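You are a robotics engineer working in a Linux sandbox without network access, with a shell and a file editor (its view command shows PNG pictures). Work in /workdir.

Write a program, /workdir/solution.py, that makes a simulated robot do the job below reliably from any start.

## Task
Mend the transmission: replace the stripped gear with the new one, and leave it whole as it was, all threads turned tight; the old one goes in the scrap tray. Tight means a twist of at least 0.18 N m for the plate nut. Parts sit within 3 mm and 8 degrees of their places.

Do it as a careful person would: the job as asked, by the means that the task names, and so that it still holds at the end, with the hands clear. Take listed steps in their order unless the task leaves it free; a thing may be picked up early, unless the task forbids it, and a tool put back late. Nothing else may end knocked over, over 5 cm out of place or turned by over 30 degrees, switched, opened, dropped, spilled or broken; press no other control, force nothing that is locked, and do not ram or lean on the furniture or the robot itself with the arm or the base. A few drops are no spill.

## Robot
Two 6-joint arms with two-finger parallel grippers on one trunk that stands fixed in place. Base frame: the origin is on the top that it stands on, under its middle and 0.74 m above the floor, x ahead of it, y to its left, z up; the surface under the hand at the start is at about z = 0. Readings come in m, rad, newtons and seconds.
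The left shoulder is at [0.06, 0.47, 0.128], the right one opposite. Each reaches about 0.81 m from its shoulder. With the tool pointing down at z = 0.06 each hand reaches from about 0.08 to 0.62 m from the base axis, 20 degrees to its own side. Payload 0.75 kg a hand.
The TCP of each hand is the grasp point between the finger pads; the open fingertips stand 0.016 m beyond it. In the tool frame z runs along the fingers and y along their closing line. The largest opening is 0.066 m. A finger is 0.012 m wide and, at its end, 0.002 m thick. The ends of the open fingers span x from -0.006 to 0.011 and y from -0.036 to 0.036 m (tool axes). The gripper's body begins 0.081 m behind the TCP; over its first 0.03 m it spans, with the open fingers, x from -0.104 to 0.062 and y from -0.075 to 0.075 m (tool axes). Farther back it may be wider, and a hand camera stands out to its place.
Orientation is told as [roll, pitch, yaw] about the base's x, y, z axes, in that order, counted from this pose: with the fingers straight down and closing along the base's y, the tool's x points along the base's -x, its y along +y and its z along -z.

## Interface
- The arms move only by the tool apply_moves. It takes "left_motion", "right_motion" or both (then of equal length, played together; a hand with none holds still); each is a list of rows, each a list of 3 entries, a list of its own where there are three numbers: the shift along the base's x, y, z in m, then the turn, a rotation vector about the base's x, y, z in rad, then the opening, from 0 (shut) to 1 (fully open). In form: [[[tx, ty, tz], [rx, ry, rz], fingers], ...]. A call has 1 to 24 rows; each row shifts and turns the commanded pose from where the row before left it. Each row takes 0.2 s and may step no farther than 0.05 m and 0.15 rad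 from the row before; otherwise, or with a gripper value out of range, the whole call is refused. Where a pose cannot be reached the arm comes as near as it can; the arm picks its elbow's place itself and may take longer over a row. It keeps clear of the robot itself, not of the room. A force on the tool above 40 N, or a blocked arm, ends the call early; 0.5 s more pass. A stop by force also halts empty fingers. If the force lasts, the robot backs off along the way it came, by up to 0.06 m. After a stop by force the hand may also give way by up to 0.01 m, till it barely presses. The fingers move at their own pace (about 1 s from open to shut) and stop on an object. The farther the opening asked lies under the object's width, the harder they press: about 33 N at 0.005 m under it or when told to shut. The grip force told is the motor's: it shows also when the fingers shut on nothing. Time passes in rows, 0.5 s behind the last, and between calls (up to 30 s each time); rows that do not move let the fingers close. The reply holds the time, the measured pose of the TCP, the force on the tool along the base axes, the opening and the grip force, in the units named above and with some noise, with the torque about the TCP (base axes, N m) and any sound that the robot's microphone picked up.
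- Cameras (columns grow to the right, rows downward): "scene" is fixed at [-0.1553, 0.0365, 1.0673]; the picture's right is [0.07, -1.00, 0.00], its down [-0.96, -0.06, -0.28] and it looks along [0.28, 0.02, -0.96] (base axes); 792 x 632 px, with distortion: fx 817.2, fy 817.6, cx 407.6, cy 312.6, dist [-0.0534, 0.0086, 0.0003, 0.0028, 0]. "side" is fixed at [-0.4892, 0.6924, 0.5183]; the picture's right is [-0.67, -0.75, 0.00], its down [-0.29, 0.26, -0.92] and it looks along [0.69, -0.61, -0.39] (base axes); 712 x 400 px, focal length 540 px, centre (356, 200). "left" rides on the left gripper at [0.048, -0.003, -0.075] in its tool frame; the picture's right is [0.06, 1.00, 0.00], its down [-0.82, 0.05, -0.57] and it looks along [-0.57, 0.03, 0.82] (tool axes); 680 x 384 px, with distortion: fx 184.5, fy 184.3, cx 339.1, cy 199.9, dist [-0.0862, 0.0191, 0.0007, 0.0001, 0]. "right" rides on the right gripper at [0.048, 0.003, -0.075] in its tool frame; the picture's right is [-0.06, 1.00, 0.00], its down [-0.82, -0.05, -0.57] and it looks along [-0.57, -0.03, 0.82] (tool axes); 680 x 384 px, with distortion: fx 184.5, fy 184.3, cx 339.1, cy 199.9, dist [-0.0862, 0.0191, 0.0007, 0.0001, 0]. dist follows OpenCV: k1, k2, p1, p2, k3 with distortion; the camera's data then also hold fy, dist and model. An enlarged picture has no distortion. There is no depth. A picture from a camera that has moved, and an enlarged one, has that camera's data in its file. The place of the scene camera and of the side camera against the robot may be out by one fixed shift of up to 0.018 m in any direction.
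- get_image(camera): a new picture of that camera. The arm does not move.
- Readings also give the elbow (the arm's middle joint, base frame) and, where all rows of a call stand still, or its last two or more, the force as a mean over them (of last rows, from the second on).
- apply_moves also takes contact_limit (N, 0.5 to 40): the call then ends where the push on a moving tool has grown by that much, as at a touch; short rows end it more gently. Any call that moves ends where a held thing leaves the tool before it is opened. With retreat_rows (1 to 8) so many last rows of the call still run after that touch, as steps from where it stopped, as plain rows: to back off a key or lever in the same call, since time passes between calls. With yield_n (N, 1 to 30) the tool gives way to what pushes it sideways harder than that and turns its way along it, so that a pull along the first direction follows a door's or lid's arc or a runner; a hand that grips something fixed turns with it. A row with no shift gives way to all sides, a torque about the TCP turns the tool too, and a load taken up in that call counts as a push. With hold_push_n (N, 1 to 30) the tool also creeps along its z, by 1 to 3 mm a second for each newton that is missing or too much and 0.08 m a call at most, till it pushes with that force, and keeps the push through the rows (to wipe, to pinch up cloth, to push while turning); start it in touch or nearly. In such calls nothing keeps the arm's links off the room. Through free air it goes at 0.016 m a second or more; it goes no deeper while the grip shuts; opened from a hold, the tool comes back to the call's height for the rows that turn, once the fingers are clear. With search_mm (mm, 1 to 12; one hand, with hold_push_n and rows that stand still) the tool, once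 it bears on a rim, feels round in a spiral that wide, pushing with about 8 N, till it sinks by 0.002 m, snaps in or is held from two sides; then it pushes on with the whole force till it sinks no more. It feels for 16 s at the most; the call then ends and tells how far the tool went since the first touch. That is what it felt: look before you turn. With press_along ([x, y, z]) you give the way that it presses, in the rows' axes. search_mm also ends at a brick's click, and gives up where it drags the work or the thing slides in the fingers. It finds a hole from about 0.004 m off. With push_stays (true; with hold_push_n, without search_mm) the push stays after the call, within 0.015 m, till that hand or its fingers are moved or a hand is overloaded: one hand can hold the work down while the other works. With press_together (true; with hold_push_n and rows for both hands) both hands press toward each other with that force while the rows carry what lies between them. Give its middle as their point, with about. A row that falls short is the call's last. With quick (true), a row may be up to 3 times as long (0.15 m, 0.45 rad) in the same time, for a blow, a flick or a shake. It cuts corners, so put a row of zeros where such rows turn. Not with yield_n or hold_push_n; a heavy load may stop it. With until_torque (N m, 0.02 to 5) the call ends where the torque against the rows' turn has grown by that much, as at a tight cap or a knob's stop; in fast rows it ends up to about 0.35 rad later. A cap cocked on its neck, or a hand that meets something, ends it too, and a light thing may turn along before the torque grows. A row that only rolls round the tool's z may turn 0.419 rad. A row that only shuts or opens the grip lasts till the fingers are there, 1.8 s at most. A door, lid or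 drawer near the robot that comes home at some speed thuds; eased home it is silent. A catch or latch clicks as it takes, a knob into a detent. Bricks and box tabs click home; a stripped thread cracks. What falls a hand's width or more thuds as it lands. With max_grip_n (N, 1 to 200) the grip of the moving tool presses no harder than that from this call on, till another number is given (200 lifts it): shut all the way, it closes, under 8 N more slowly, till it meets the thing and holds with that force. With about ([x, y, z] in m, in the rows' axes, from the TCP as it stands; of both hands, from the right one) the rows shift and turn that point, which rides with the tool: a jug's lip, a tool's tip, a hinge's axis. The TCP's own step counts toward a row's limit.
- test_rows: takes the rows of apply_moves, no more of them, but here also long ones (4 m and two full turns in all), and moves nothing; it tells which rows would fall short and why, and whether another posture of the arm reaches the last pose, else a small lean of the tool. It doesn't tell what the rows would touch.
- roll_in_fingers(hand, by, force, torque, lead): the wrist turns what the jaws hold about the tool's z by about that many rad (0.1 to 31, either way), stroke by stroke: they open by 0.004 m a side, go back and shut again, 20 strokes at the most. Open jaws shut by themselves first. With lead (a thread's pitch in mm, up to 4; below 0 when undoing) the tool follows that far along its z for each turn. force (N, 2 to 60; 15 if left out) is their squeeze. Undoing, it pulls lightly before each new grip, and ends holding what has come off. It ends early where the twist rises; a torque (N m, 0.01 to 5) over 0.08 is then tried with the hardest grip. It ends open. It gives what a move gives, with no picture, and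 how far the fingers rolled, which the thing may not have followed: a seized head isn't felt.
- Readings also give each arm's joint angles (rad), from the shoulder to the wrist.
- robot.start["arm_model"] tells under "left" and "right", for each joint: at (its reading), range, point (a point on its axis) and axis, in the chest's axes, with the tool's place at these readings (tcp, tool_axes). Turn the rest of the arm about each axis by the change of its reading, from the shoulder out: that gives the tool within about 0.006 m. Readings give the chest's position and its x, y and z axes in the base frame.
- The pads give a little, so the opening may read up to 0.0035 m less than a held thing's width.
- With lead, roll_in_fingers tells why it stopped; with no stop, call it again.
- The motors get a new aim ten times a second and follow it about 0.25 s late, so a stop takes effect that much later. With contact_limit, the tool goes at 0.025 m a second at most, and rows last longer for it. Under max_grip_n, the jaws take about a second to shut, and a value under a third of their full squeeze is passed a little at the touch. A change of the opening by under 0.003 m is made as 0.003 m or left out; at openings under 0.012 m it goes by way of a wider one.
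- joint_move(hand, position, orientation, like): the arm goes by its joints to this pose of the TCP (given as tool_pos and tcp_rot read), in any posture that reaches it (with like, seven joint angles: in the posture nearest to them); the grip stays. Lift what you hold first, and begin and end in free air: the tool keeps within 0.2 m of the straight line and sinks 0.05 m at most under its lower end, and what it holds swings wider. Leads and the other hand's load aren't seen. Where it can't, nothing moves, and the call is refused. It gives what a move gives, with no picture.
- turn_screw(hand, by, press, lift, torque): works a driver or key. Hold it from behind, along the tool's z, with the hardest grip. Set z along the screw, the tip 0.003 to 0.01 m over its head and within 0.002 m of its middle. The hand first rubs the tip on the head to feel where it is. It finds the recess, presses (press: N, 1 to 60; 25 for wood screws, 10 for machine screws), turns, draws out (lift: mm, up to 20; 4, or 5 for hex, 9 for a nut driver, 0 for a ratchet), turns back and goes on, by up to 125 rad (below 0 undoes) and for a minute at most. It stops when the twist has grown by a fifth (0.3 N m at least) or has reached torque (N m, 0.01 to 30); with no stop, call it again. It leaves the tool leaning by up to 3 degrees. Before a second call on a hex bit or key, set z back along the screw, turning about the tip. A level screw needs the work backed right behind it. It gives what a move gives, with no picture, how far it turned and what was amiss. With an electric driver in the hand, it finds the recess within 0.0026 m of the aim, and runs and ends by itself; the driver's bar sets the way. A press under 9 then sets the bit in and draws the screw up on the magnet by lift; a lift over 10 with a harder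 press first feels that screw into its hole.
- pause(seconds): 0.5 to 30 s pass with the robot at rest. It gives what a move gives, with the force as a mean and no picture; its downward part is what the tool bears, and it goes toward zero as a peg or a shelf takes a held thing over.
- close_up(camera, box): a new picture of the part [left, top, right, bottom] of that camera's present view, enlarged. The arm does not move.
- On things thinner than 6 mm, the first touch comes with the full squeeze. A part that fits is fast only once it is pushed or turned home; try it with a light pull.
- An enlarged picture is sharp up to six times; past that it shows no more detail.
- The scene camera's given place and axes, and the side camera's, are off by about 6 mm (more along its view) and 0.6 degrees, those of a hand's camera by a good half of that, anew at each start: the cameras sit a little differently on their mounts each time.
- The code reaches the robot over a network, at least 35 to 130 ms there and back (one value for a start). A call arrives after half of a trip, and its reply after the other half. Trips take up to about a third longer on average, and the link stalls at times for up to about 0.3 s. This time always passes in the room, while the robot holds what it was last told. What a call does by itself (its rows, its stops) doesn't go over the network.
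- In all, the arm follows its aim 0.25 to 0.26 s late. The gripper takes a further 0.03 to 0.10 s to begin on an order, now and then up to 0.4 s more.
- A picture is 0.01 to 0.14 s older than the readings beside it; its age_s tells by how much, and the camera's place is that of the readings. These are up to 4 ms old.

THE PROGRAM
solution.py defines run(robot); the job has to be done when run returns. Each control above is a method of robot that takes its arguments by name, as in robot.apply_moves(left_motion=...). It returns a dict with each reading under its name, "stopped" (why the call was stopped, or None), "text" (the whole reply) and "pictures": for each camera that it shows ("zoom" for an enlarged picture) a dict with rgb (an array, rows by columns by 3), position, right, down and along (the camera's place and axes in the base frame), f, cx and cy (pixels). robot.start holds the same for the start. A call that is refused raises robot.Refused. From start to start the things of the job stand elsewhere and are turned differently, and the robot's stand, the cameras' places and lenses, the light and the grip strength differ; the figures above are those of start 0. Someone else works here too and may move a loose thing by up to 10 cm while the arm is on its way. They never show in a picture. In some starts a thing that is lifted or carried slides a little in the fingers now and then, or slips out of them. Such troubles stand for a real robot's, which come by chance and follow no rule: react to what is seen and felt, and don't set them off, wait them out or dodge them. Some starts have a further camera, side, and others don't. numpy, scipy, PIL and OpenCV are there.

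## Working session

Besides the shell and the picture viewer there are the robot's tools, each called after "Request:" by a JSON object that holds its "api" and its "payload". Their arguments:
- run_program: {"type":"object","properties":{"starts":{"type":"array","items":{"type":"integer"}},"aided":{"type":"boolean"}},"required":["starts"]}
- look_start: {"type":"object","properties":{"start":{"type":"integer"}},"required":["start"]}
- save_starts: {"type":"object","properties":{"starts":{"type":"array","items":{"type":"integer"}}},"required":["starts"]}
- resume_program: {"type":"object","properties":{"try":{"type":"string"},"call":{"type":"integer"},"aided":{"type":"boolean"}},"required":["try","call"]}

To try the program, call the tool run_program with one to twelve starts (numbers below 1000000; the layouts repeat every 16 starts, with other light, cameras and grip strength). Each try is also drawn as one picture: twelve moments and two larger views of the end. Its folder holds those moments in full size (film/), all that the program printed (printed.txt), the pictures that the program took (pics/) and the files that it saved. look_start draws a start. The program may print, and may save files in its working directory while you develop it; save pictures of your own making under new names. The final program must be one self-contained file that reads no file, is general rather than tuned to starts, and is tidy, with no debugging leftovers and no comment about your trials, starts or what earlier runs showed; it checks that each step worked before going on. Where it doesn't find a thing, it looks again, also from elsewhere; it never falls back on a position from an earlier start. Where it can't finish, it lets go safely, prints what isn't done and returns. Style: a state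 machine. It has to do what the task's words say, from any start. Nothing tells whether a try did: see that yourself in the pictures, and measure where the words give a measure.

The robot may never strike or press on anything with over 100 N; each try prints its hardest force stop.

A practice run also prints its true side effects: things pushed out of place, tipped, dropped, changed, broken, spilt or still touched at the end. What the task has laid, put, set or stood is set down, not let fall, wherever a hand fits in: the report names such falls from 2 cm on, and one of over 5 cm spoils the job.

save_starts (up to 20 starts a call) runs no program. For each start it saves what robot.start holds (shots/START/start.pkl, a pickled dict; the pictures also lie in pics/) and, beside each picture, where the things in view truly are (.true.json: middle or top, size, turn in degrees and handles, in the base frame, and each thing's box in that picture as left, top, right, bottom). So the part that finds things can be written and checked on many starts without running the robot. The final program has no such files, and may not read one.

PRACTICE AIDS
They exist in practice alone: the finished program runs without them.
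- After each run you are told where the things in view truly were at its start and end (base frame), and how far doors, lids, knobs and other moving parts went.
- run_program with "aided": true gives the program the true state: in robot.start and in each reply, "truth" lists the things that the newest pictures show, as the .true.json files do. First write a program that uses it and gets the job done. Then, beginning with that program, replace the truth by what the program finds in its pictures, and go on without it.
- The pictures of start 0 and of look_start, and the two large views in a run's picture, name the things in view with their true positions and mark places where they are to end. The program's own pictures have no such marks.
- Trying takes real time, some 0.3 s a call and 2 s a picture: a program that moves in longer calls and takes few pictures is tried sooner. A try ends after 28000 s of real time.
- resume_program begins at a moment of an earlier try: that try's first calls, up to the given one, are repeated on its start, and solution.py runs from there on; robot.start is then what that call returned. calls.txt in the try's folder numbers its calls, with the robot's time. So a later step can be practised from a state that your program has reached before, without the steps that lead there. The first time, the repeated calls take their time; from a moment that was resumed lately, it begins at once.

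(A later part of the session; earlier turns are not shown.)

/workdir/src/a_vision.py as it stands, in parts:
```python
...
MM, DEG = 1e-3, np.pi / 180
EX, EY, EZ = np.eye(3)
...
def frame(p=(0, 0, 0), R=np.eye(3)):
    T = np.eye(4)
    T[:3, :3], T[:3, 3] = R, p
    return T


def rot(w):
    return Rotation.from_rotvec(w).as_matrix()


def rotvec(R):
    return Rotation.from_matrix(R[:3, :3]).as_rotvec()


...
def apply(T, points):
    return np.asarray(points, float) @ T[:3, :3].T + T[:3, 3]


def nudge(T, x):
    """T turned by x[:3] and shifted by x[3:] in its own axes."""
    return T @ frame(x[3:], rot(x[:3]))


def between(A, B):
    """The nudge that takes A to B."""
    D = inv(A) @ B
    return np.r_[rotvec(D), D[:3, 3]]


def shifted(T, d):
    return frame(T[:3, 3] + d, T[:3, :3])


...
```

View /workdir/pics/p.png

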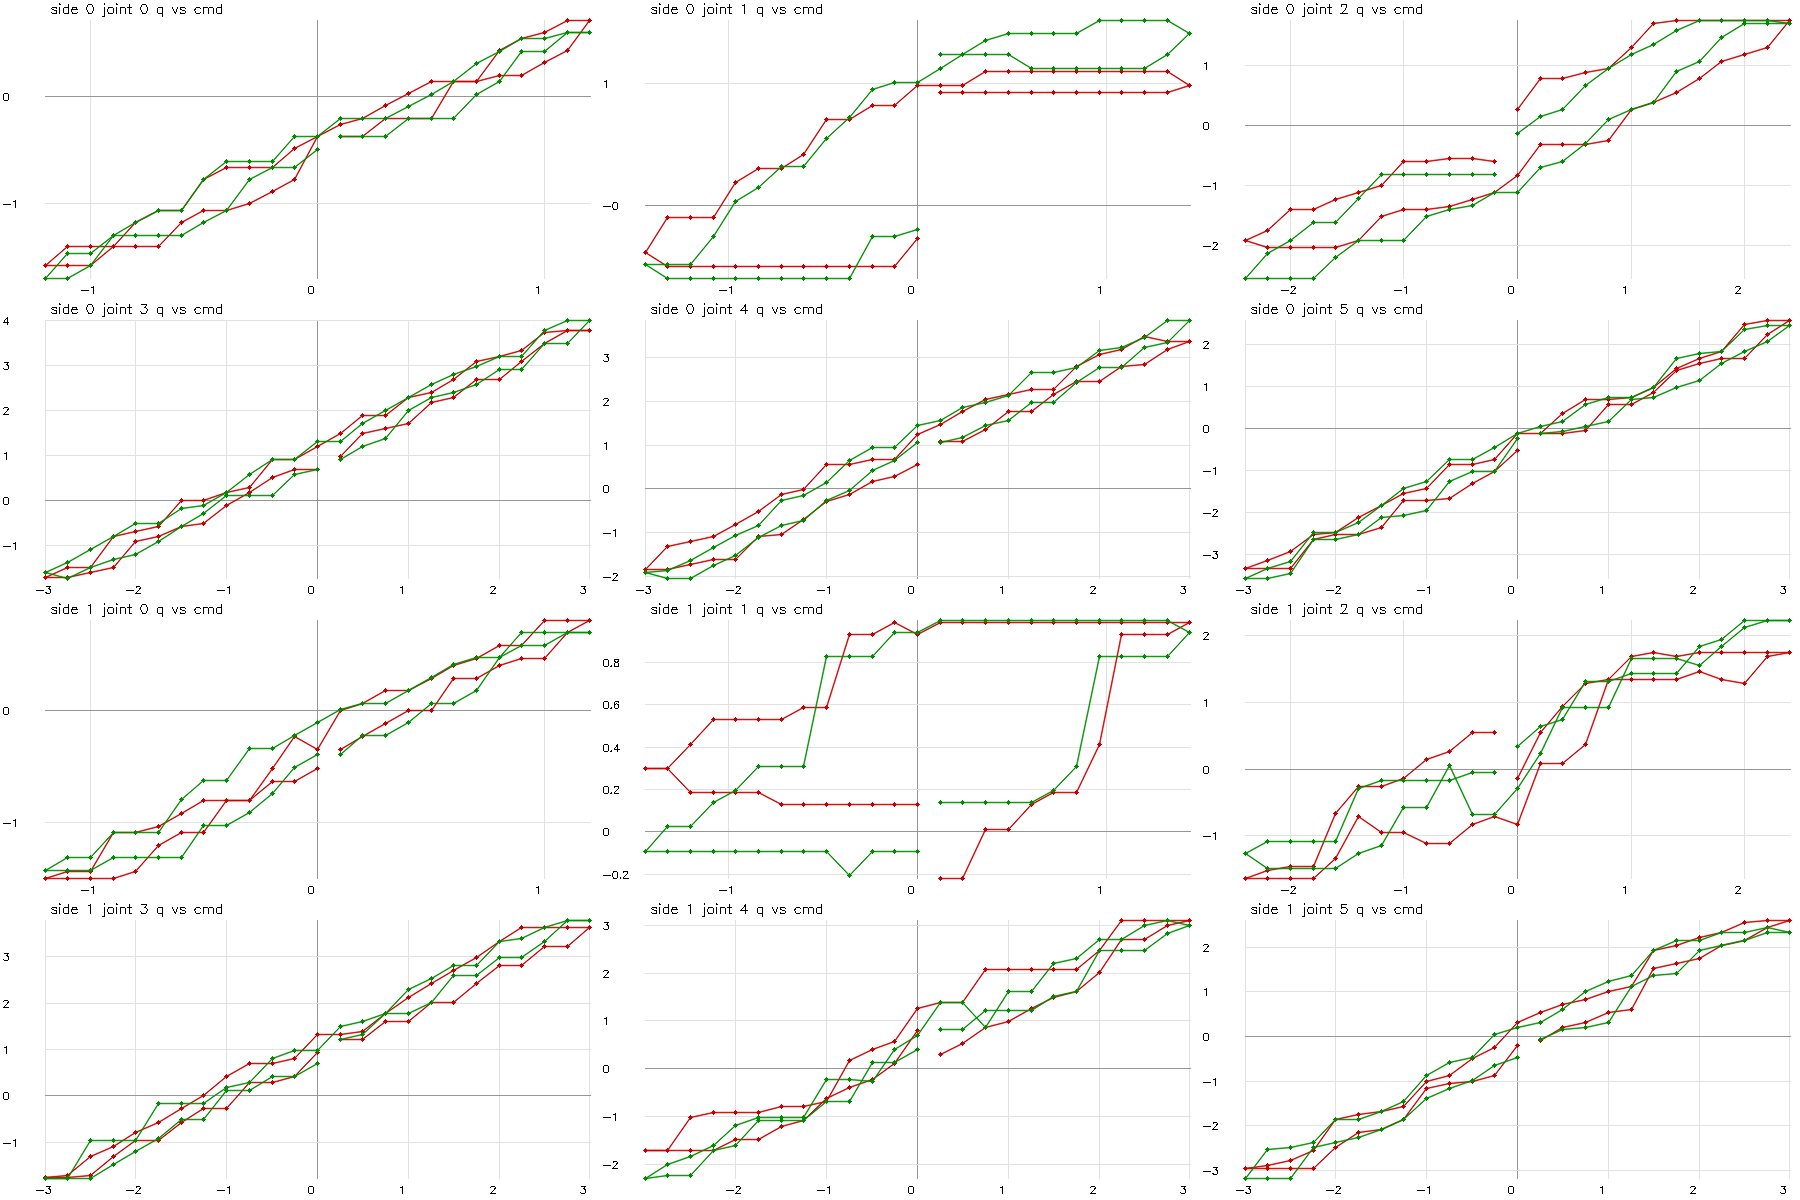

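```bash
cd /workdir; python3 - <<'E'
import pickle,sys,numpy as np;sys.path.insert(0,'src')
np.set_printoptions(suppress=True,precision=1,linewidth=200,sign=' ')
logs=[l for s in(1,) for l in pickle.load(open(f'runs/007_start{s}/log.pkl','rb'))]
for l in logs:
    print()
    for a,b in zip(l,l[1:]):
        if b['tag'] in('tri','pause'): print(b['tag'],round(b['t']-a['t'],1),((b['qc']-a['qc'])*1e3)[:3],((b['qr']-a['qr'])*1e3).round().astype(int),(b['C'][:3,3]-a['C'][:3,3])*1e3,(b['T'][:3,3]-a['T'][:3,3])*1e3,b['F'],b['M'])
E
```

```text
tri 0.7 [ 1.7  2.1 -3.5] [ 0 -1  2 -2 -2 -3] [-1.5 -0.3  0.2] [-0.3  0.2 -0.2] [0.8, -6.9, 2.9] [0.19, 0.06, 0.0]
tri 0.8 [ 1.7  2.1 -3.5] [ 0  0  1  9  0  0] [-1.5 -0.3  0.2] [-1.8 -0.2  0.1] [1.1, -6.0, 1.5] [0.13, 0.0, 0.0]
tri 0.7 [ 1.7  2.1 -3.5] [ 3  0  0  2  5  1] [-1.5 -0.3  0.2] [-1.4  0.6  0. ] [-0.2, 0.6, -3.1] [-0.19, -0.05, -0.02]
tri 0.8 [ 1.7  2.1 -3.5] [ 0  0 -1  2  7 11] [-1.5 -0.3  0.2] [-1.1  0.9  0.6] [-0.3, 2.9, -3.5] [-0.22, -0.1, -0.01]
tri 0.7 [ 1.7  2.1 -3.5] [ 0  0  0  8  0  0] [-1.5 -0.3  0.2] [-1.5 -0.5  0.3] [-0.1, 1.7, -3.2] [-0.13, -0.09, 0.0]
tri 0.8 [ 1.7  2.1 -3.5] [ 6  0 -7  2  7  5] [-1.5 -0.3  0.2] [-2.2 -0.2  2.3] [-1.2, 5.0, -3.9] [-0.19, -0.05, -0.01]
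tri 0.7 [ 1.7  2.1 -3.5] [ 0  0 -2  7  5  9] [-1.5 -0.3  0.2] [-1.6  0.5  0.3] [-0.9, 6.2, -3.9] [-0.17, -0.07, -0.05]
tri 0.8 [ 1.7  2.1 -3.5] [ 1  0 -2  0  0  3] [-1.5 -0.3  0.2] [-0.8 -0.4  0.5] [-0.4, 5.5, -3.3] [-0.19, -0.1, 0.03]
tri 0.7 [ 1.7  2.1 -3.5] [ 0  0 -3  7  6  2] [-1.5 -0.3  0.2] [-1.6  0.1  0.8] [-0.3, 6.0, -4.2] [-0.18, -0.11, -0.01]
tri 0.8 [ 1.7  2.1 -3.5] [ 2  0  0  7  1  0] [-1.6 -0.3  0.2] [-1.8 -0.1  0.4] [-0.4, 4.2, -3.4] [-0.18, -0.12, 0.01]
tri 0.8 [ 1.7  2.1 -3.5] [ 2  0 -6  5  6 10] [-1.6 -0.3  0.2] [-1.8 -0.4  1.4] [-1.3, 6.7, -3.6] [-0.2, -0.04, -0.02]
tri 0.8 [ 1.7  2.1 -3.5] [ 5  1 -3  0  3  6] [-1.6 -0.3  0.2] [-1.6 -0.4  0.3] [-0.4, 6.4, -3.1] [-0.22, -0.03, -0.01]
tri 0.7 [-1.7 -2.1  3.5] [ 0  2 -2  0  0  0] [ 1.6  0.3 -0.2] [-0.4 -0.2  0.1] [-1.3, 5.3, -2.5] [-0.05, -0.02, -0.01]
tri 0.8 [-1.7 -2.1  3.5] [-2  0  0 -1  2 -2] [ 1.6  0.3 -0.2] [ 1.4  0.1  0. ] [-1.0, 2.8, -0.1] [0.01, 0.01, 0.01]
tri 0.7 [-1.7 -2.1  3.5] [ -1   0   0  -7  -5 -11] [ 1.6  0.3 -0.2] [ 2.3 -0.4 -0.2] [-0.1, -1.2, 1.8] [0.2, 0.07, 0.04]
tri 0.8 [-1.7 -2.1  3.5] [-2  0  0 -2 -2 -3] [ 1.5  0.3 -0.2] [ 0.7 -0.3  0.1] [0.4, -1.2, 1.7] [0.21, 0.09, 0.03]
tri 0.7 [-1.7 -2.1  3.5] [-5  0  2 -2 -5 -4] [ 1.5  0.3 -0.2] [ 2.3  0.1 -0.9] [1.0, -4.8, 3.2] [0.17, 0.06, 0.03]
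tri 0.8 [-1.7 -2.1  3.5] [ 0  0  7 -7 -9 -8] [ 1.5  0.3 -0.2] [ 1.6 -0.3 -2. ] [1.8, -6.0, 2.4] [0.16, 0.06, -0.04]
tri 0.7 [-1.7 -2.1  3.5] [ 0  0  2 -5  0 -4] [ 1.5  0.3 -0.2] [ 1.1  0.2 -0.5] [-0.4, -5.4, 3.1] [0.18, 0.08, -0.01]
tri 0.8 [-1.7 -2.1  3.5] [-2  0  0 -2 -2 -1] [ 1.5  0.3 -0.2] [ 1.1  0.5  0. ] [1.0, -4.5, 2.6] [0.22, 0.08, 0.01]
tri 0.7 [-1.7 -2.1  3.5] [-2  0  1 -7 -2  0] [ 1.5  0.3 -0.2] [ 1.9 -0.3 -0.2] [1.4, -5.9, 1.8] [0.17, 0.09, 0.01]
tri 0.8 [-1.7 -2.1  3.5] [-2 -2  2  0 -5 -6] [ 1.5  0.3 -0.2] [ 1.2 -0.2 -0.8] [0.7, -4.6, 2.2] [0.13, 0.03, 0.01]
tri 0.7 [-1.7 -2.1  3.5] [-1  0  2 -7 -5 -8] [ 1.5  0.3 -0.2] [ 1.9  0.1 -0.5] [1.3, -6.7, 3.2] [0.19, 0.02, 0.05]
tri 0.9 [-1.7 -2.1  3.5] [-2  0  5 -5 -4  0] [ 1.5  0.3 -0.2] [ 1.5  0.5 -1.4] [1.0, -7.3, 2.8] [0.14, 0.09, 0.02]
tri 0.7 [-1.7 -2.1  3.5] [ -2  -3   9  -5 -10 -11] [ 1.5  0.3 -0.2] [ 1.8 -0.2 -0.7] [2.4, -8.3, 2.8] [0.16, 0.07, 0.04]
tri 0.8 [-1.7 -2.1  3.5] [-3  0  0  0  0 -2] [ 1.5  0.3 -0.2] [ 0.9  0.5 -0.3] [0.8, -8.3, 2.3] [0.1, 0.0, 0.04]
tri 0.7 [-1.7 -2.1  3.5] [  0  -2   0 -11  -2   0] [ 1.5  0.3 -0.2] [ 2.8  0.4  0.1] [2.0, -8.6, 3.0] [0.19, 0.09, 0.02]
tri 0.8 [-1.7 -2.1  3.5] [  0   0   1  -2   0 -10] [ 1.5  0.3 -0.2] [ 0.  0.  0.] [2.4, -7.1, 2.7] [0.16, 0.11, 0.01]
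tri 0.7 [-1.7 -2.1  3.5] [ -2  -5   9  -3 -10  -2] [ 1.5  0.3 -0.2] [ 1.8  0.5 -0.2] [1.5, -8.6, 3.5] [0.16, 0.07, 0.0]
tri 0.8 [-1.7 -2.1  3.5] [-5 -2  2  0 -2 -5] [ 1.5  0.3 -0.2] [ 1.5  0.5  0.3] [2.1, -7.5, 2.7] [0.19, 0.1, 0.04]
tri 0.7 [-1.7 -2.1  3.5] [  0   0   3 -10  -7  -5] [ 1.5  0.4 -0.2] [ 2.2  0.2 -1.5] [2.5, -8.4, 3.6] [0.18, 0.06, 0.03]
tri 0.8 [-1.7 -2.1  3.5] [-2 -2  4 -2 -5 -6] [ 1.5  0.4 -0.2] [ 1.7  0.3 -0.1] [2.6, -8.7, 2.7] [0.17, 0.11, -0.01]
tri 0.9 [-1.7 -2.1  3.5] [-4 -5  5 -2 -5 -1] [ 1.5  0.4 -0.2] [ 1.1  0.7  0. ] [2.4, -7.7, 2.1] [0.17, 0.08, 0.0]
tri 0.8 [-1.7 -2.1  3.5] [  0   0   2 -12  -2  -7] [ 1.5  0.4 -0.2] [ 2.1  0.4 -0.3] [2.6, -8.6, 3.1] [0.16, 0.09, 0.05]
tri 0.7 [-1.7 -2.1  3.5] [ 0  0  2  0 -2 -4] [ 1.5  0.4 -0.2] [ 0.2  0.2 -0.2] [1.9, -7.8, 1.8] [0.19, 0.07, 0.03]
tri 0.8 [-1.7 -2.1  3.5] [-3 -5  8 -4 -9 -3] [ 1.5  0.4 -0.2] [ 2.5  0.7 -0.1] [1.8, -8.4, 2.1] [0.19, 0.06, -0.02]
tri 0.8 [ 1.7  2.1 -3.5] [ 0 -2  0  0  0  0] [-1.5 -0.4  0.2] [ 0.1  0.2  0. ] [1.1, -5.9, 1.7] [0.13, 0.1, 0.03]
tri 0.8 [ 1.7  2.1 -3.5] [ 0  0  0  2  2  0] [-1.5 -0.4  0.2] [-0.5  0.3  0. ] [1.0, -1.7, -0.2] [-0.16, -0.09, -0.02]
tri 0.7 [ 1.7  2.1 -3.5] [  3   0   0   2   2  12] [-1.5 -0.4  0.2] [-2.2  0.   0.3] [0.3, -2.8, -0.5] [-0.19, -0.07, 0.0]
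tri 0.9 [ 1.7  2.1 -3.5] [  0   0   0  10   0   2] [-1.5 -0.4  0.2] [-2.3 -0.6 -0.1] [1.2, -1.7, -1.0] [-0.16, -0.09, -0.01]
tri 0.7 [ 1.7  2.1 -3.5] [ 0  0  0  2  9  0] [-1.5 -0.4  0.2] [-0.7  1.2  0.5] [0.1, 2.1, -4.1] [-0.2, -0.09, 0.01]
tri 0.8 [ 1.7  2.1 -3.5] [ 4  0 -1  4  1  3] [-1.5 -0.4  0.2] [-1.6  0.3  0.1] [-0.8, 2.9, -2.9] [-0.19, -0.1, -0.03]
tri 0.7 [ 1.7  2.1 -3.5] [ 2  0 -7  1  6 11] [-1.5 -0.3  0.2] [-1.7 -1.   2.2] [-1.5, 4.1, -3.6] [-0.19, -0.1, -0.02]
tri 0.8 [ 1.7  2.1 -3.5] [ 0  0 -6  7  7  0] [-1.5 -0.3  0.2] [-1.5  0.3  1.5] [-1.0, 6.4, -3.3] [-0.18, -0.08, -0.02]
tri 0.7 [ 1.7  2.1 -3.5] [ 1  0 -1  5  3  1] [-1.5 -0.3  0.2] [-1.6 -0.2  0.6] [-0.9, 6.4, -4.1] [-0.15, -0.11, 0.03]
tri 0.9 [ 1.7  2.1 -3.5] [ 2  0 -2  6  5  6] [-1.5 -0.3  0.2] [-1.8  0.2  0.1] [-0.9, 5.6, -3.9] [-0.16, -0.12, 0.0]
tri 0.7 [ 1.7  2.1 -3.5] [ 2  0  0  3  2  5] [-1.5 -0.3  0.2] [-1.1 -0.1  0.6] [-1.1, 5.9, -3.5] [-0.08, -0.08, 0.0]
tri 0.8 [ 1.7  2.1 -3.5] [ 7  4 -9  0  5  9] [-1.5 -0.3  0.2] [-2.9 -1.4  0.8] [-1.1, 6.7, -3.6] [-0.16, -0.07, 0.0]
pause 4.5 [ 0.  0.  0.] [ 0  3 -7  2  4  0] [ 0.  0.  0.] [ 0.2 -0.7  0.9] [-1.7, 5.8, -2.3] [-0.14, -0.06, -0.01]
pause 4.5 [ 0.  0.  0.] [ 0  0 -2  0  1  0] [ 0.  0.  0.] [-0.1 -0.4  0.3] [-1.0, 2.7, -2.0] [-0.11, -0.05, 0.0]

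tri 0.9 [ 1.7  2.1 -3.5] [ 0  3 -9  9  5  2] [-1.8  0.  -0. ] [-1.3  0.4  0.4] [-1.1, -7.6, -2.6] [0.11, -0.05, 0.0]
tri 0.7 [ 1.7  2.1 -3.5] [ 2  0  0  0  4  5] [-1.8  0.  -0. ] [-1.8 -0.2 -0.1] [-1.4, -9.7, -3.8] [0.18, -0.07, 0.0]
tri 0.8 [ 1.7  2.1 -3.5] [ 2  4 -5  7  6  2] [-1.8  0.  -0. ] [-1.3  0.   0.2] [-1.5, -9.6, -4.3] [0.16, -0.07, 0.0]
tri 0.8 [ 1.7  2.1 -3.5] [ 2  0 -2  0  2  4] [-1.8  0.  -0. ] [-1.4 -0.1  0.3] [-1.6, -8.7, -3.6] [0.18, -0.09, 0.01]
tri 0.8 [ 1.7  2.1 -3.5] [ 0  2 -5  7  5  1] [-1.8  0.  -0. ] [-1.2  0.   0.7] [-0.8, -6.8, -2.0] [0.04, -0.1, -0.01]
tri 0.7 [ 1.7  2.1 -3.5] [ 5  1 -2  0  4 16] [-1.8  0.  -0. ] [-3.1  0.  -0.4] [-1.5, -10.3, -3.5] [0.18, -0.09, 0.0]
tri 0.9 [ 1.7  2.1 -3.5] [ 0  0  0  7  2  2] [-1.8  0.  -0. ] [-1.4  0.1 -0.2] [-0.7, -8.0, -2.4] [0.2, -0.03, 0.0]
tri 0.8 [ 1.7  2.1 -3.5] [ 2  4 -7  7  7  2] [-1.8  0.  -0. ] [-1.7  0.2  0.7] [-1.4, -9.8, -3.9] [0.18, -0.08, -0.06]
tri 0.8 [ 1.7  2.1 -3.5] [  1   9 -14   0  12   5] [-1.7 -0.  -0. ] [-1.2  0.  -0.3] [-1.2, -10.8, -4.1] [0.16, -0.06, -0.02]
tri 0.8 [ 1.7  2.1 -3.5] [ 0  0  0  7  0  2] [-1.7 -0.  -0. ] [-1.5  0.1  0. ] [-0.2, -0.9, 2.4] [-0.1, -0.07, 0.01]
tri 0.7 [ 1.7  2.1 -3.5] [ 4  0 -1  0  5  5] [-1.7 -0.  -0. ] [-2.2 -0.3  0.3] [-1.3, -9.4, -3.4] [0.16, -0.08, -0.04]
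tri 0.8 [ 1.7  2.1 -3.5] [ 2  1 -2  7  2  3] [-1.7 -0.   0. ] [-1.8  0.3  0.4] [0.1, 1.4, 2.2] [-0.15, -0.02, 0.02]
tri 0.7 [-1.7 -2.1  3.5] [ 0  0  0  0  0  0] [ 1.7  0.  -0. ] [ 0.   0.  -0.1] [0.2, -2.5, -0.4] [-0.06, -0.04, -0.02]
tri 0.8 [-1.7 -2.1  3.5] [ 0  0  0  0  0 -1] [ 1.7  0.   0. ] [ 0.1  0.   0. ] [-1.0, -4.1, -0.4] [-0.11, 0.08, -0.03]
tri 0.7 [-1.7 -2.1  3.5] [-4  0  0  0  0 -4] [ 1.7  0.   0. ] [ 1.7 -0.3 -0.2] [-1.4, -6.5, -1.7] [-0.01, 0.07, -0.01]
tri 0.8 [-1.7 -2.1  3.5] [  0   0   5  -5 -11  -2] [ 1.7  0.   0. ] [ 1.3  1.1 -1.8] [1.2, 4.4, 2.9] [-0.2, 0.06, 0.03]
tri 0.7 [-1.7 -2.1  3.5] [-2  0 11 -6 -7 -3] [ 1.8 -0.   0. ] [ 1.3  0.  -3. ] [1.3, 7.0, 2.5] [-0.2, 0.12, 0.01]
tri 0.8 [-1.7 -2.1  3.5] [-1  0 -4 -5  0 -2] [ 1.8 -0.   0. ] [ 2.2 -0.1  1. ] [-0.9, -7.7, -3.6] [0.22, 0.03, 0.0]
tri 0.7 [-1.7 -2.1  3.5] [ -2   0   0  -5   0 -14] [ 1.8 -0.   0. ] [ 2.  -0.1  0.2] [-0.6, -5.5, -2.3] [0.05, 0.08, 0.01]
tri 0.8 [-1.7 -2.1  3.5] [-2  0 -3 -5  0 -2] [ 1.8 -0.   0. ] [ 1.6  0.1  0.7] [-1.6, -7.5, -3.1] [0.14, 0.07, 0.01]
tri 0.7 [-1.7 -2.1  3.5] [ 0  0  0 -6  0 -3] [ 1.8 -0.   0. ] [ 1.5 -0.1  0.2] [-0.7, -4.7, -2.1] [-0.04, 0.08, 0.02]
tri 0.8 [-1.7 -2.1  3.5] [ -2   0   5  -7 -12  -2] [ 1.8 -0.   0. ] [ 2.9  1.1 -1.7] [1.1, 6.9, 3.5] [-0.12, 0.14, 0.02]
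tri 0.7 [-1.7 -2.1  3.5] [-1  0  2 -1  0 -3] [ 1.8 -0.   0. ] [ 0.3  0.  -0.3] [0.9, 5.5, 2.5] [-0.12, 0.08, 0.04]
tri 0.8 [-1.7 -2.1  3.5] [-6 -1 -2  0 -2 -4] [ 1.8 -0.   0. ] [ 2.6 -0.3  0.4] [-1.1, -7.0, -3.1] [0.12, 0.08, -0.02]
tri 0.7 [-1.7 -2.1  3.5] [  2   1  16  -9 -12 -10] [ 1.8 -0.1  0. ] [ 2.   0.5 -4.8] [1.8, 11.3, 2.6] [-0.16, 0.09, 0.02]
tri 0.8 [-1.7 -2.1  3.5] [-5 -1  0 -2 -3 -4] [ 1.8 -0.1  0.1] [ 2.2  0.   0. ] [0.9, 10.0, 2.3] [-0.2, 0.1, 0.04]
tri 0.7 [-1.7 -2.1  3.5] [-5  0  5  0 -4 -7] [ 1.8 -0.1  0.1] [ 2.5 -0.5 -1. ] [1.8, 7.8, 1.5] [-0.11, 0.05, 0.01]
tri 0.8 [-1.7 -2.1  3.5] [  0  -6  17  -5 -15  -2] [ 1.8 -0.1  0.1] [ 1.5 -0.1 -2.6] [1.3, 12.8, 3.8] [-0.17, 0.08, -0.03]
tri 0.7 [-1.7 -2.1  3.5] [  0   0   0  -7  -2 -10] [ 1.8 -0.1  0.1] [ 1.6 -0.1  0.4] [1.2, 8.9, 0.9] [-0.09, 0.08, 0.0]
tri 0.8 [-1.7 -2.1  3.5] [-2 -1  0 -5  0 -2] [ 1.8 -0.1  0.1] [ 1.5 -0.2  0.1] [1.9, 8.2, 1.3] [-0.16, 0.08, 0.0]
tri 0.7 [-1.7 -2.1  3.5] [-2  0  0 -5 -2 -1] [ 1.8 -0.1  0.1] [ 1.6 -0.4  0.3] [0.2, 8.5, 1.1] [-0.18, 0.13, 0.01]
tri 0.8 [-1.7 -2.1  3.5] [-1  0  2 -4  0 -2] [ 1.8 -0.1  0.1] [ 1.8 -0.3  0.2] [1.3, 8.3, 1.7] [-0.2, 0.12, -0.04]
tri 0.7 [-1.7 -2.1  3.5] [  0   0  -2  -5   0 -12] [ 1.8 -0.1  0.1] [ 1.4  0.2  0.3] [1.0, 9.6, 1.7] [-0.19, 0.09, -0.02]
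tri 1.0 [-1.7 -2.1  3.5] [-6 -2 -1 -4 -2 -4] [ 1.8 -0.1  0.1] [ 3.   0.1  1.1] [1.6, 7.2, 0.8] [-0.16, 0.14, -0.01]
tri 0.7 [-1.7 -2.1  3.5] [  0  -2   7  -7 -12  -2] [ 1.8 -0.1  0.1] [ 1.3  0.6 -1.7] [2.2, 12.1, 3.8] [-0.16, 0.09, -0.01]
tri 0.8 [-1.7 -2.1  3.5] [-1  0  1 -1  0 -1] [ 1.8 -0.1  0.1] [ 1.2 -0.1  0.3] [2.3, 7.9, 0.7] [-0.01, 0.09, 0.05]
tri 0.7 [ 1.7  2.1 -3.5] [ 0  0  0  0  0  0] [-1.8  0.1 -0.1] [ 0.   0.   0.2] [0.7, 5.1, -0.2] [0.04, 0.08, -0.01]
tri 0.8 [ 1.7  2.1 -3.5] [ 0 -2  0  1  0  0] [-1.8  0.1 -0.1] [-0.2  0.1  0.3] [2.3, 12.3, 2.1] [-0.18, -0.03, 0.01]
tri 0.7 [ 1.7  2.1 -3.5] [ 0  0  0  7  0  0] [-1.8  0.1 -0.1] [-1.  -0.2  0.4] [1.2, 5.5, -0.6] [0.17, -0.13, -0.01]
tri 0.8 [ 1.7  2.1 -3.5] [ 1  0  0  6  4  8] [-1.8  0.1 -0.1] [-1.7 -0.2  0.1] [1.4, 5.7, -1.1] [0.19, -0.11, 0.03]
tri 0.7 [ 1.7  2.1 -3.5] [ 4  0 -1  0  0  6] [-1.8  0.1 -0.1] [-2.3  0.4  0.3] [1.3, 5.7, -0.9] [0.13, -0.11, 0.01]
tri 0.9 [ 1.7  2.1 -3.5] [ 2 -1  1  7  5  1] [-1.8  0.1 -0.1] [-1.8 -0.7  0.2] [0.1, -0.1, -2.4] [0.18, -0.04, -0.01]
tri 0.7 [ 1.7  2.1 -3.5] [ 0  0 -1  5  2  4] [-1.8  0.1 -0.1] [-1.9  0.1  0.5] [1.4, 2.4, -1.2] [0.16, -0.11, -0.04]
tri 0.8 [ 1.7  2.1 -3.5] [ 5  0 -6  0  8 12] [-1.8  0.1 -0.1] [-2.3 -0.5  2. ] [-0.2, -2.3, -2.2] [0.09, -0.02, 0.01]
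tri 0.8 [ 1.7  2.1 -3.5] [ 0  0 -1 10  4  2] [-1.8  0.1 -0.1] [-2.3  0.1  0.3] [0.2, -0.3, -1.8] [0.11, -0.04, -0.01]
tri 0.8 [ 1.7  2.1 -3.5] [ 3  0 -6  0  3  1] [-1.8  0.1 -0.1] [-1.2  0.   1.6] [-0.9, -5.2, -2.5] [0.19, -0.12, -0.03]
tri 0.7 [ 1.7  2.1 -3.5] [ 0  0 -7  2  6  2] [-1.8  0.1 -0.1] [-0.6 -0.1  1.9] [-1.0, -4.3, -3.4] [0.16, -0.1, -0.01]
tri 0.8 [ 1.7  2.1 -3.5] [  2   0 -12   9  12  12] [-1.8  0.1 -0. ] [-2.4 -0.2  3.7] [-1.4, -9.8, -3.0] [0.18, -0.09, -0.01]
pause 4.6 [ 0.  0.  0.] [ 0  1 -2  0  1  0] [ 0.  0.  0.] [-0.3  0.3  0.1] [-0.7, -7.1, -2.5] [0.13, -0.06, 0.01]
pause 4.6 [ 0.  0.  0.] [ 0  0 -1  0  2  0] [ 0.  0.  0.] [-0.1  0.2 -0.2] [-0.6, -6.8, -2.5] [0.11, -0.06, 0.0]
```

```bash
cd /workdir; cat > src/exp4.py <<'E'
import pickle
TOOL_DOWN=np.diag([-1.,1,-1])
def tool(p,yaw=0.): return frame(p,rot(yaw*EZ)@TOOL_DOWN)
J6=[0,1,3,4,5,6]
SLACK=np.array([.11,.68,.52,.2,.26,.18])*DEG
class A:
    def __init__(s,robot,side):
        s.robot=robot;s.side=side;s.o=robot.start;m=robot.start['arm_model'][side]
        s.at=np.array(m['at'])[J6];s.ax=np.array(m['axis'])[J6];s.ax/=np.linalg.norm(s.ax,axis=1)[:,None];s.pt=np.array(m['point'])[J6]+[0,0,.128]
        u,_,vt=np.linalg.svd(np.array(m['tool_axes']).T);s.home=frame(np.array(m['tcp'])+[0,0,.128],u@vt)
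        s.cmd=s.read();s.update();s.log=[];s.sag=np.zeros(6);s.slack=SLACK.copy()
    def __getitem__(s,k): return s.o[s.side+'_'+k]
    def read(s): return frame(s['tool_pos'],Rotation.from_euler('xyz',s['tcp_rot']).as_matrix()@TOOL_DOWN)
    def fk(s,q):
        G=np.eye(4);S=[]
        for a,p,d in zip(s.ax,s.pt,q-s.at):
            S.append((G[:3,:3]@a,apply(G,p)));r=rot(a*d);G=G@frame(p-r@p,r)
        T=G@s.home;R=T[:3,:3].T
        return T,np.array([np.r_[R@a,R@np.cross(a,T[:3,3]-p)] for a,p in S]).T
    def ik(s,T,q):
        for _ in range(20):
            F,J=s.fk(q);d=np.linalg.solve(J,between(F,T));q=q+d*min(1,.3/max(np.abs(d).max(),1e-9))
            if np.abs(d).max()<1e-7:break
        return q
    def update(s):
        q=np.array(s['joint angles'])[J6];T,J=s.fk(q);J=J[3:]
        s.q=q+J.T@np.linalg.solve(J@J.T+.09*np.eye(3),between(T,s.read())[3:])
    def pose(s): return s.fk(s.q)[0]
    def send(s,qs,**k):
        rows=[]
        for q in qs:
            T=s.fk(q)[0];rows.append([list(T[:3,3]-s.cmd[:3,3]),list(rotvec(T[:3,:3]@s.cmd[:3,:3].T)),1.]);s.cmd=T
        s.o=s.robot.apply_moves(**{s.side+'_motion':rows},**k);s.update()
        if s.o['stopped'] or 'short' in s.o['text']: print(s.o['text'])
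    def move(s,T,tag,v=.035,hold=1,relax=True,wrist=True,g=(.5,.25)):
        N,J=s.fk(s.q);x=between(N,T);far=np.linalg.norm(x[3:])>.02 or np.linalg.norm(x[:3])>.2
        n=int(max(np.linalg.norm(x[3:])/v,np.linalg.norm(x[:3])/.11))+1
        qs=[s.q]
        for i in range(1,n+1): qs.append(s.ik(nudge(N,x*i/n),qs[-1]))
        qs=np.array(qs);lever=np.maximum(np.linalg.norm(J[3:],axis=0),.05)
        free=np.ptp(qs,axis=0)*lever>np.array([.9,.9,.9,.15,.15,.3] if wrist else [.3]*6)*MM
        if wrist and not far:
            free[3:5]=True
            W=1/np.array([1*DEG,1*DEG,1*DEG,.3*MM,.3*MM,1*MM]);d=np.where(free,0,s.q-qs[-1]);J=s.fk(qs[-1])[1]*W[:,None]
            d[free]=-np.linalg.lstsq(J[:,free],J@d,rcond=None)[0]
            qs=qs+np.linspace(0,1,n+1)[:,None]*d
            free&=np.abs(qs[-1]-qs[0])*lever>.15*MM
        way=np.sign(np.diff(qs,axis=0))*free
        c=list(qs[1:]+s.sag+s.slack*way);c+=[c[-1]]*hold+[qs[-1]+s.sag]*relax
        q0=s.q;s.send(c);e=(qs[-1]-s.q)*free
        if far: s.sag=s.sag+e
        else: s.sag=s.sag+g[0]*e;s.slack=(s.slack+g[1]*e*way[-1]).clip(.3*SLACK,2*SLACK)
        r=between(T,s.pose());s.log.append(dict(tag=tag,err=r,e=e,way=way[-1],dq=qs[-1]-q0,sag=s.sag,slack=s.slack,F=s['contact_force']))
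        return r
def test(a,P,yaw,rng):
    for name,k in (('A',dict()),('B',dict(wrist=False)),('C',dict(relax=False,hold=0)),('D',dict(hold=2,g=(.35,.2)))):
      for rep in range(2):
        a.move(tool(np.array(P)+[rng.uniform(-.03,.03),.06*(1 if a.side=='left' else -1),.0],yaw+rng.uniform(-.3,.3)),'away')
        T=tool(P,yaw);a.move(T,name+' far')
        for i in range(4): a.move(T,name+' settle',**k)
        for i in range(1,4): a.move(shifted(T,-.003*i*EZ),name+' down',**k)
        a.move(shifted(T,-.025*EZ),name+' slide',v=.003,**k)
def run(robot):
    L,R=A(robot,'left'),A(robot,'right');rng=np.random.default_rng(0)
    print(robot.test_rows(left_motion=[[[0,0,.01],[0,0,0],1]]))
    try:
        for a,p,y in((R,[.1,-.25,.25],90),(L,[.14,.15,.25],-90)):
            a.o=robot.joint_move(hand=a.side,position=p,orientation=[0,0,y*DEG]);print(a.o['text']);a.update();a.cmd=tool(p,y*DEG)
        test(L,[.14,.074,.205],-90*DEG,rng);L.move(tool([.1,.25,.25],-90*DEG),'away');test(R,[.14,.036,.2],90*DEG,rng)
    finally: pickle.dump([L.log,R.log],open('log.pkl','wb'))
E
cat src/a_vision.py src/exp4.py > solution.py
```

```text
(no output)
```

Request:
{"api": "run_program", "payload": {"starts": [1,2]}}

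```text
start 1: the program ran to its end; ended at 211 s after 164 calls; force stops 0; side effects: none; picture: runs/008_start1/film.png
truly, at the start (base frame, m): lower sleeve middle [0.14, 0.036, 0.077], turned -90.0 degrees; new gear middle [0.131, 0.242, 0.006], turned -10.0 degrees; brass pinion middle [0.14, 0.074, 0.094], turned -90.0 degrees; output gear middle [0.14, 0.036, 0.09], turned -90.0 degrees; bearing plate middle [0.14, 0.06, 0.112], turned -90.0 degrees; output pulley middle [0.14, 0.036, 0.126], turned -90.0 degrees; plate nut middle [0.14, 0.146, 0.127], turned -90.0 degrees; plate nut middle [0.14, -0.026, 0.127], turned -90.0 degrees; shaft keeper middle [0.14, 0.036, 0.144], turned -90.0 degrees; stripped gear middle [0.14, 0.074, 0.076], turned -90.0 degrees; scrap tray top [0.225, -0.22, 0.004], turned -90.0 degrees; leaflet middle [0.292, 0.328, 0.133], turned -90.0 degrees; scrap tray middle [0.225, -0.22, 0.013], turned -90.0 degrees; pine blank middle [0.4, -0.24, 0.01], turned 91.0 degrees; cordless driver middle [0.533, 0.187, 0.028], turned 90.0 degrees; driver chuck middle [0.45, 0.281, 0.028], turned to 0.0 degrees (shut 0.0, open 360.0)
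truly, at the end (base frame, m): lower sleeve middle [0.14, 0.036, 0.077], turned -90.0 degrees; new gear middle [0.131, 0.242, 0.006], turned -10.0 degrees; brass pinion middle [0.14, 0.074, 0.094], turned -90.0 degrees; output gear middle [0.14, 0.036, 0.09], turned -90.0 degrees; bearing plate middle [0.14, 0.06, 0.112], turned -90.0 degrees; output pulley middle [0.14, 0.036, 0.126], turned -90.0 degrees; plate nut middle [0.14, 0.146, 0.127], turned -90.0 degrees; plate nut middle [0.14, -0.026, 0.127], turned -90.0 degrees; shaft keeper middle [0.14, 0.036, 0.144], turned -90.0 degrees; stripped gear middle [0.14, 0.074, 0.076], turned -90.0 degrees; scrap tray top [0.225, -0.22, 0.004], turned -90.0 degrees; leaflet middle [0.292, 0.328, 0.133], turned -90.0 degrees; scrap tray middle [0.225, -0.22, 0.013], turned -90.0 degrees; pine blank middle [0.4, -0.24, 0.01], turned 91.0 degrees; driver chuck middle [0.45, 0.281, 0.028], turned to 0.0 degrees (shut 0.0, open 360.0); cordless driver middle [0.533, 0.187, 0.028], turned 90.0 degrees
truly, parts that move: driver chuck turns from 0 (shut) to 360 (open) degrees: 0 at the start, 0 to 0 on the way, 0 at the end; wood screw turns from 0 (shut) to 3240 (open) degrees: 0 at the start, 0 to 0 on the way, 0 at the end
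{'stopped': None, 'text': 'every row is in reach', 'every row is in reach': '', 'pictures': {}}
time_s: 1.9
left_tool_pos: [0.2668, 0.1091, 0.3]
left_tcp_rot: [0.012, 0.009, -0.005]
left_contact_force: [0.2, -0.3, 0.7]
left_moment: [0.09, 0.02, 0.01]
left_width: 0.0659
left_finger_force: 0.0
left_joint angles: [1.049, 0.264, 0.0, 0.977, 0.002, 1.918, 1.044]
left_elbow: [0.127, 0.3531, 0.4019]
right_tool_pos: [0.1002, -0.2487, 0.2469]
right_tcp_rot: [0.002, 0.018, 1.564]
right_contact_force: [1.6, 2.8, 1.9]
right_moment: [-0.19, 0.13, 0.0]
right_width: 0.0659
right_finger_force: 0.1
right_joint angles: [1.393, -0.429, 0.0, 1.93, -0.002, 1.66, -0.173]
right_elbow: [0.0471, -0.5399, 0.426]
chest position: [0.0, -0.0001, 0.1281]
chest axes: [[1.0, 0.0, 0.0], [0.0, 1.0, 0.0], [0.0, 0.0, 1.0]]
time_s: 3.6
left_tool_pos: [0.1418, 0.1488, 0.2424]
left_tcp_rot: [-0.009, 0.026, -1.566]
left_contact_force: [1.5, -6.6, 3.6]
left_moment: [0.18, 0.0, 0.0]
left_width: 0.0659
left_finger_force: 0.1
left_joint angles: [1.321, -0.073, 0.0, 1.609, 0.002, 1.635, -0.246]
left_elbow: [0.069, 0.434, 0.4321]
right_tool_pos: [0.1002, -0.2488, 0.2466]
right_tcp_rot: [0.002, 0.018, 1.564]
right_contact_force: [0.4, 3.4, 2.0]
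right_moment: [-0.16, 0.11, 0.0]
right_width: 0.0659
right_finger_force: 0.0
right_joint angles: [1.393, -0.431, 0.0, 1.932, -0.002, 1.658, -0.173]
right_elbow: [0.047, -0.54, 0.4252]
chest position: [0.0, -0.0001, 0.1281]
chest axes: [[1.0, 0.0, 0.0], [0.0, 1.0, 0.0], [0.0, 0.0, 1.0]]

start 2: the program ran to its end; ended at 212 s after 164 calls; force stops 0; side effects: none; picture: runs/008_start2/film.png
truly, at the start (base frame, m): lower sleeve middle [0.14, 0.036, 0.077], turned -90.0 degrees; new gear middle [0.023, 0.311, 0.006], turned -24.0 degrees; brass pinion middle [0.14, 0.074, 0.094], turned -90.0 degrees; output gear middle [0.14, 0.036, 0.09], turned -90.0 degrees; bearing plate middle [0.14, 0.06, 0.112], turned -90.0 degrees; output pulley middle [0.14, 0.036, 0.126], turned -90.0 degrees; plate nut middle [0.14, 0.146, 0.127], turned -90.0 degrees; plate nut middle [0.14, -0.026, 0.127], turned -90.0 degrees; shaft keeper middle [0.14, 0.036, 0.144], turned -90.0 degrees; stripped gear middle [0.14, 0.074, 0.076], turned -90.0 degrees; scrap tray top [0.225, -0.22, 0.004], turned -90.0 degrees; leaflet middle [0.284, 0.321, 0.133], turned -91.0 degrees; scrap tray middle [0.225, -0.22, 0.013], turned -90.0 degrees; pine blank middle [0.4, -0.24, 0.01], turned 91.0 degrees; cordless driver middle [0.533, 0.187, 0.028], turned 90.0 degrees; driver chuck middle [0.45, 0.281, 0.028], turned to 0.0 degrees (shut 0.0, open 360.0)
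truly, at the end (base frame, m): lower sleeve middle [0.14, 0.036, 0.077], turned -90.0 degrees; new gear middle [0.023, 0.311, 0.006], turned -24.0 degrees; brass pinion middle [0.14, 0.074, 0.094], turned -90.0 degrees; output gear middle [0.14, 0.036, 0.09], turned -90.0 degrees; bearing plate middle [0.14, 0.06, 0.112], turned -90.0 degrees; output pulley middle [0.14, 0.036, 0.126], turned -90.0 degrees; plate nut middle [0.14, 0.146, 0.127], turned -90.0 degrees; plate nut middle [0.14, -0.026, 0.127], turned -90.0 degrees; shaft keeper middle [0.14, 0.036, 0.144], turned -90.0 degrees; stripped gear middle [0.14, 0.074, 0.076], turned -90.0 degrees; scrap tray top [0.225, -0.22, 0.004], turned -90.0 degrees; leaflet middle [0.284, 0.321, 0.133], turned -91.0 degrees; scrap tray middle [0.225, -0.22, 0.013], turned -90.0 degrees; pine blank middle [0.4, -0.24, 0.01], turned 91.0 degrees; cordless driver middle [0.533, 0.187, 0.028], turned 90.0 degrees; driver chuck middle [0.45, 0.281, 0.028], turned to 0.0 degrees (shut 0.0, open 360.0)
truly, parts that move: driver chuck turns from 0 (shut) to 360 (open) degrees: 0 at the start, 0 to 0 on the way, 0 at the end
{'stopped': None, 'text': 'every row is in reach', 'every row is in reach': '', 'pictures': {}}
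time_s: 1.9
left_tool_pos: [0.272, 0.0966, 0.3]
left_tcp_rot: [0.014, 0.009, -0.005]
left_contact_force: [-2.0, 4.1, -3.1]
left_moment: [-0.14, -0.03, -0.02]
left_width: 0.066
left_finger_force: 0.0
left_joint angles: [1.054, 0.325, 0.0, 0.883, 0.002, 1.95, 1.049]
left_elbow: [0.1349, 0.338, 0.3931]
right_tool_pos: [0.1012, -0.2489, 0.2472]
right_tcp_rot: [0.002, 0.016, 1.566]
right_contact_force: [1.1, 4.3, 2.6]
right_moment: [-0.18, -0.02, 0.01]
right_width: 0.066
right_finger_force: 0.1
right_joint angles: [1.389, -0.429, 0.0, 1.93, -0.002, 1.66, -0.178]
right_elbow: [0.0471, -0.5401, 0.4261]
chest position: [0.0, 0.0, 0.1279]
chest axes: [[1.0, 0.0, 0.0], [0.0, 1.0, 0.0], [0.0, 0.0, 1.0]]
time_s: 3.6
left_tool_pos: [0.1411, 0.1478, 0.2431]
left_tcp_rot: [-0.003, 0.023, -1.564]
left_contact_force: [1.7, -5.4, 3.3]
left_moment: [0.12, 0.05, 0.0]
left_width: 0.066
left_finger_force: 0.1
left_joint angles: [1.325, -0.075, 0.0, 1.609, -0.002, 1.632, -0.239]
left_elbow: [0.069, 0.434, 0.4319]
right_tool_pos: [0.101, -0.2494, 0.2467]
right_tcp_rot: [0.002, 0.017, 1.569]
right_contact_force: [0.7, 4.7, 3.3]
right_moment: [-0.13, 0.0, 0.0]
right_width: 0.066
right_finger_force: 0.1
right_joint angles: [1.389, -0.431, 0.0, 1.932, -0.002, 1.658, -0.182]
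right_elbow: [0.047, -0.5401, 0.425]
chest position: [0.0, 0.0, 0.1279]
chest axes: [[1.0, 0.0, 0.0], [0.0, 1.0, 0.0], [0.0, 0.0, 1.0]]
```

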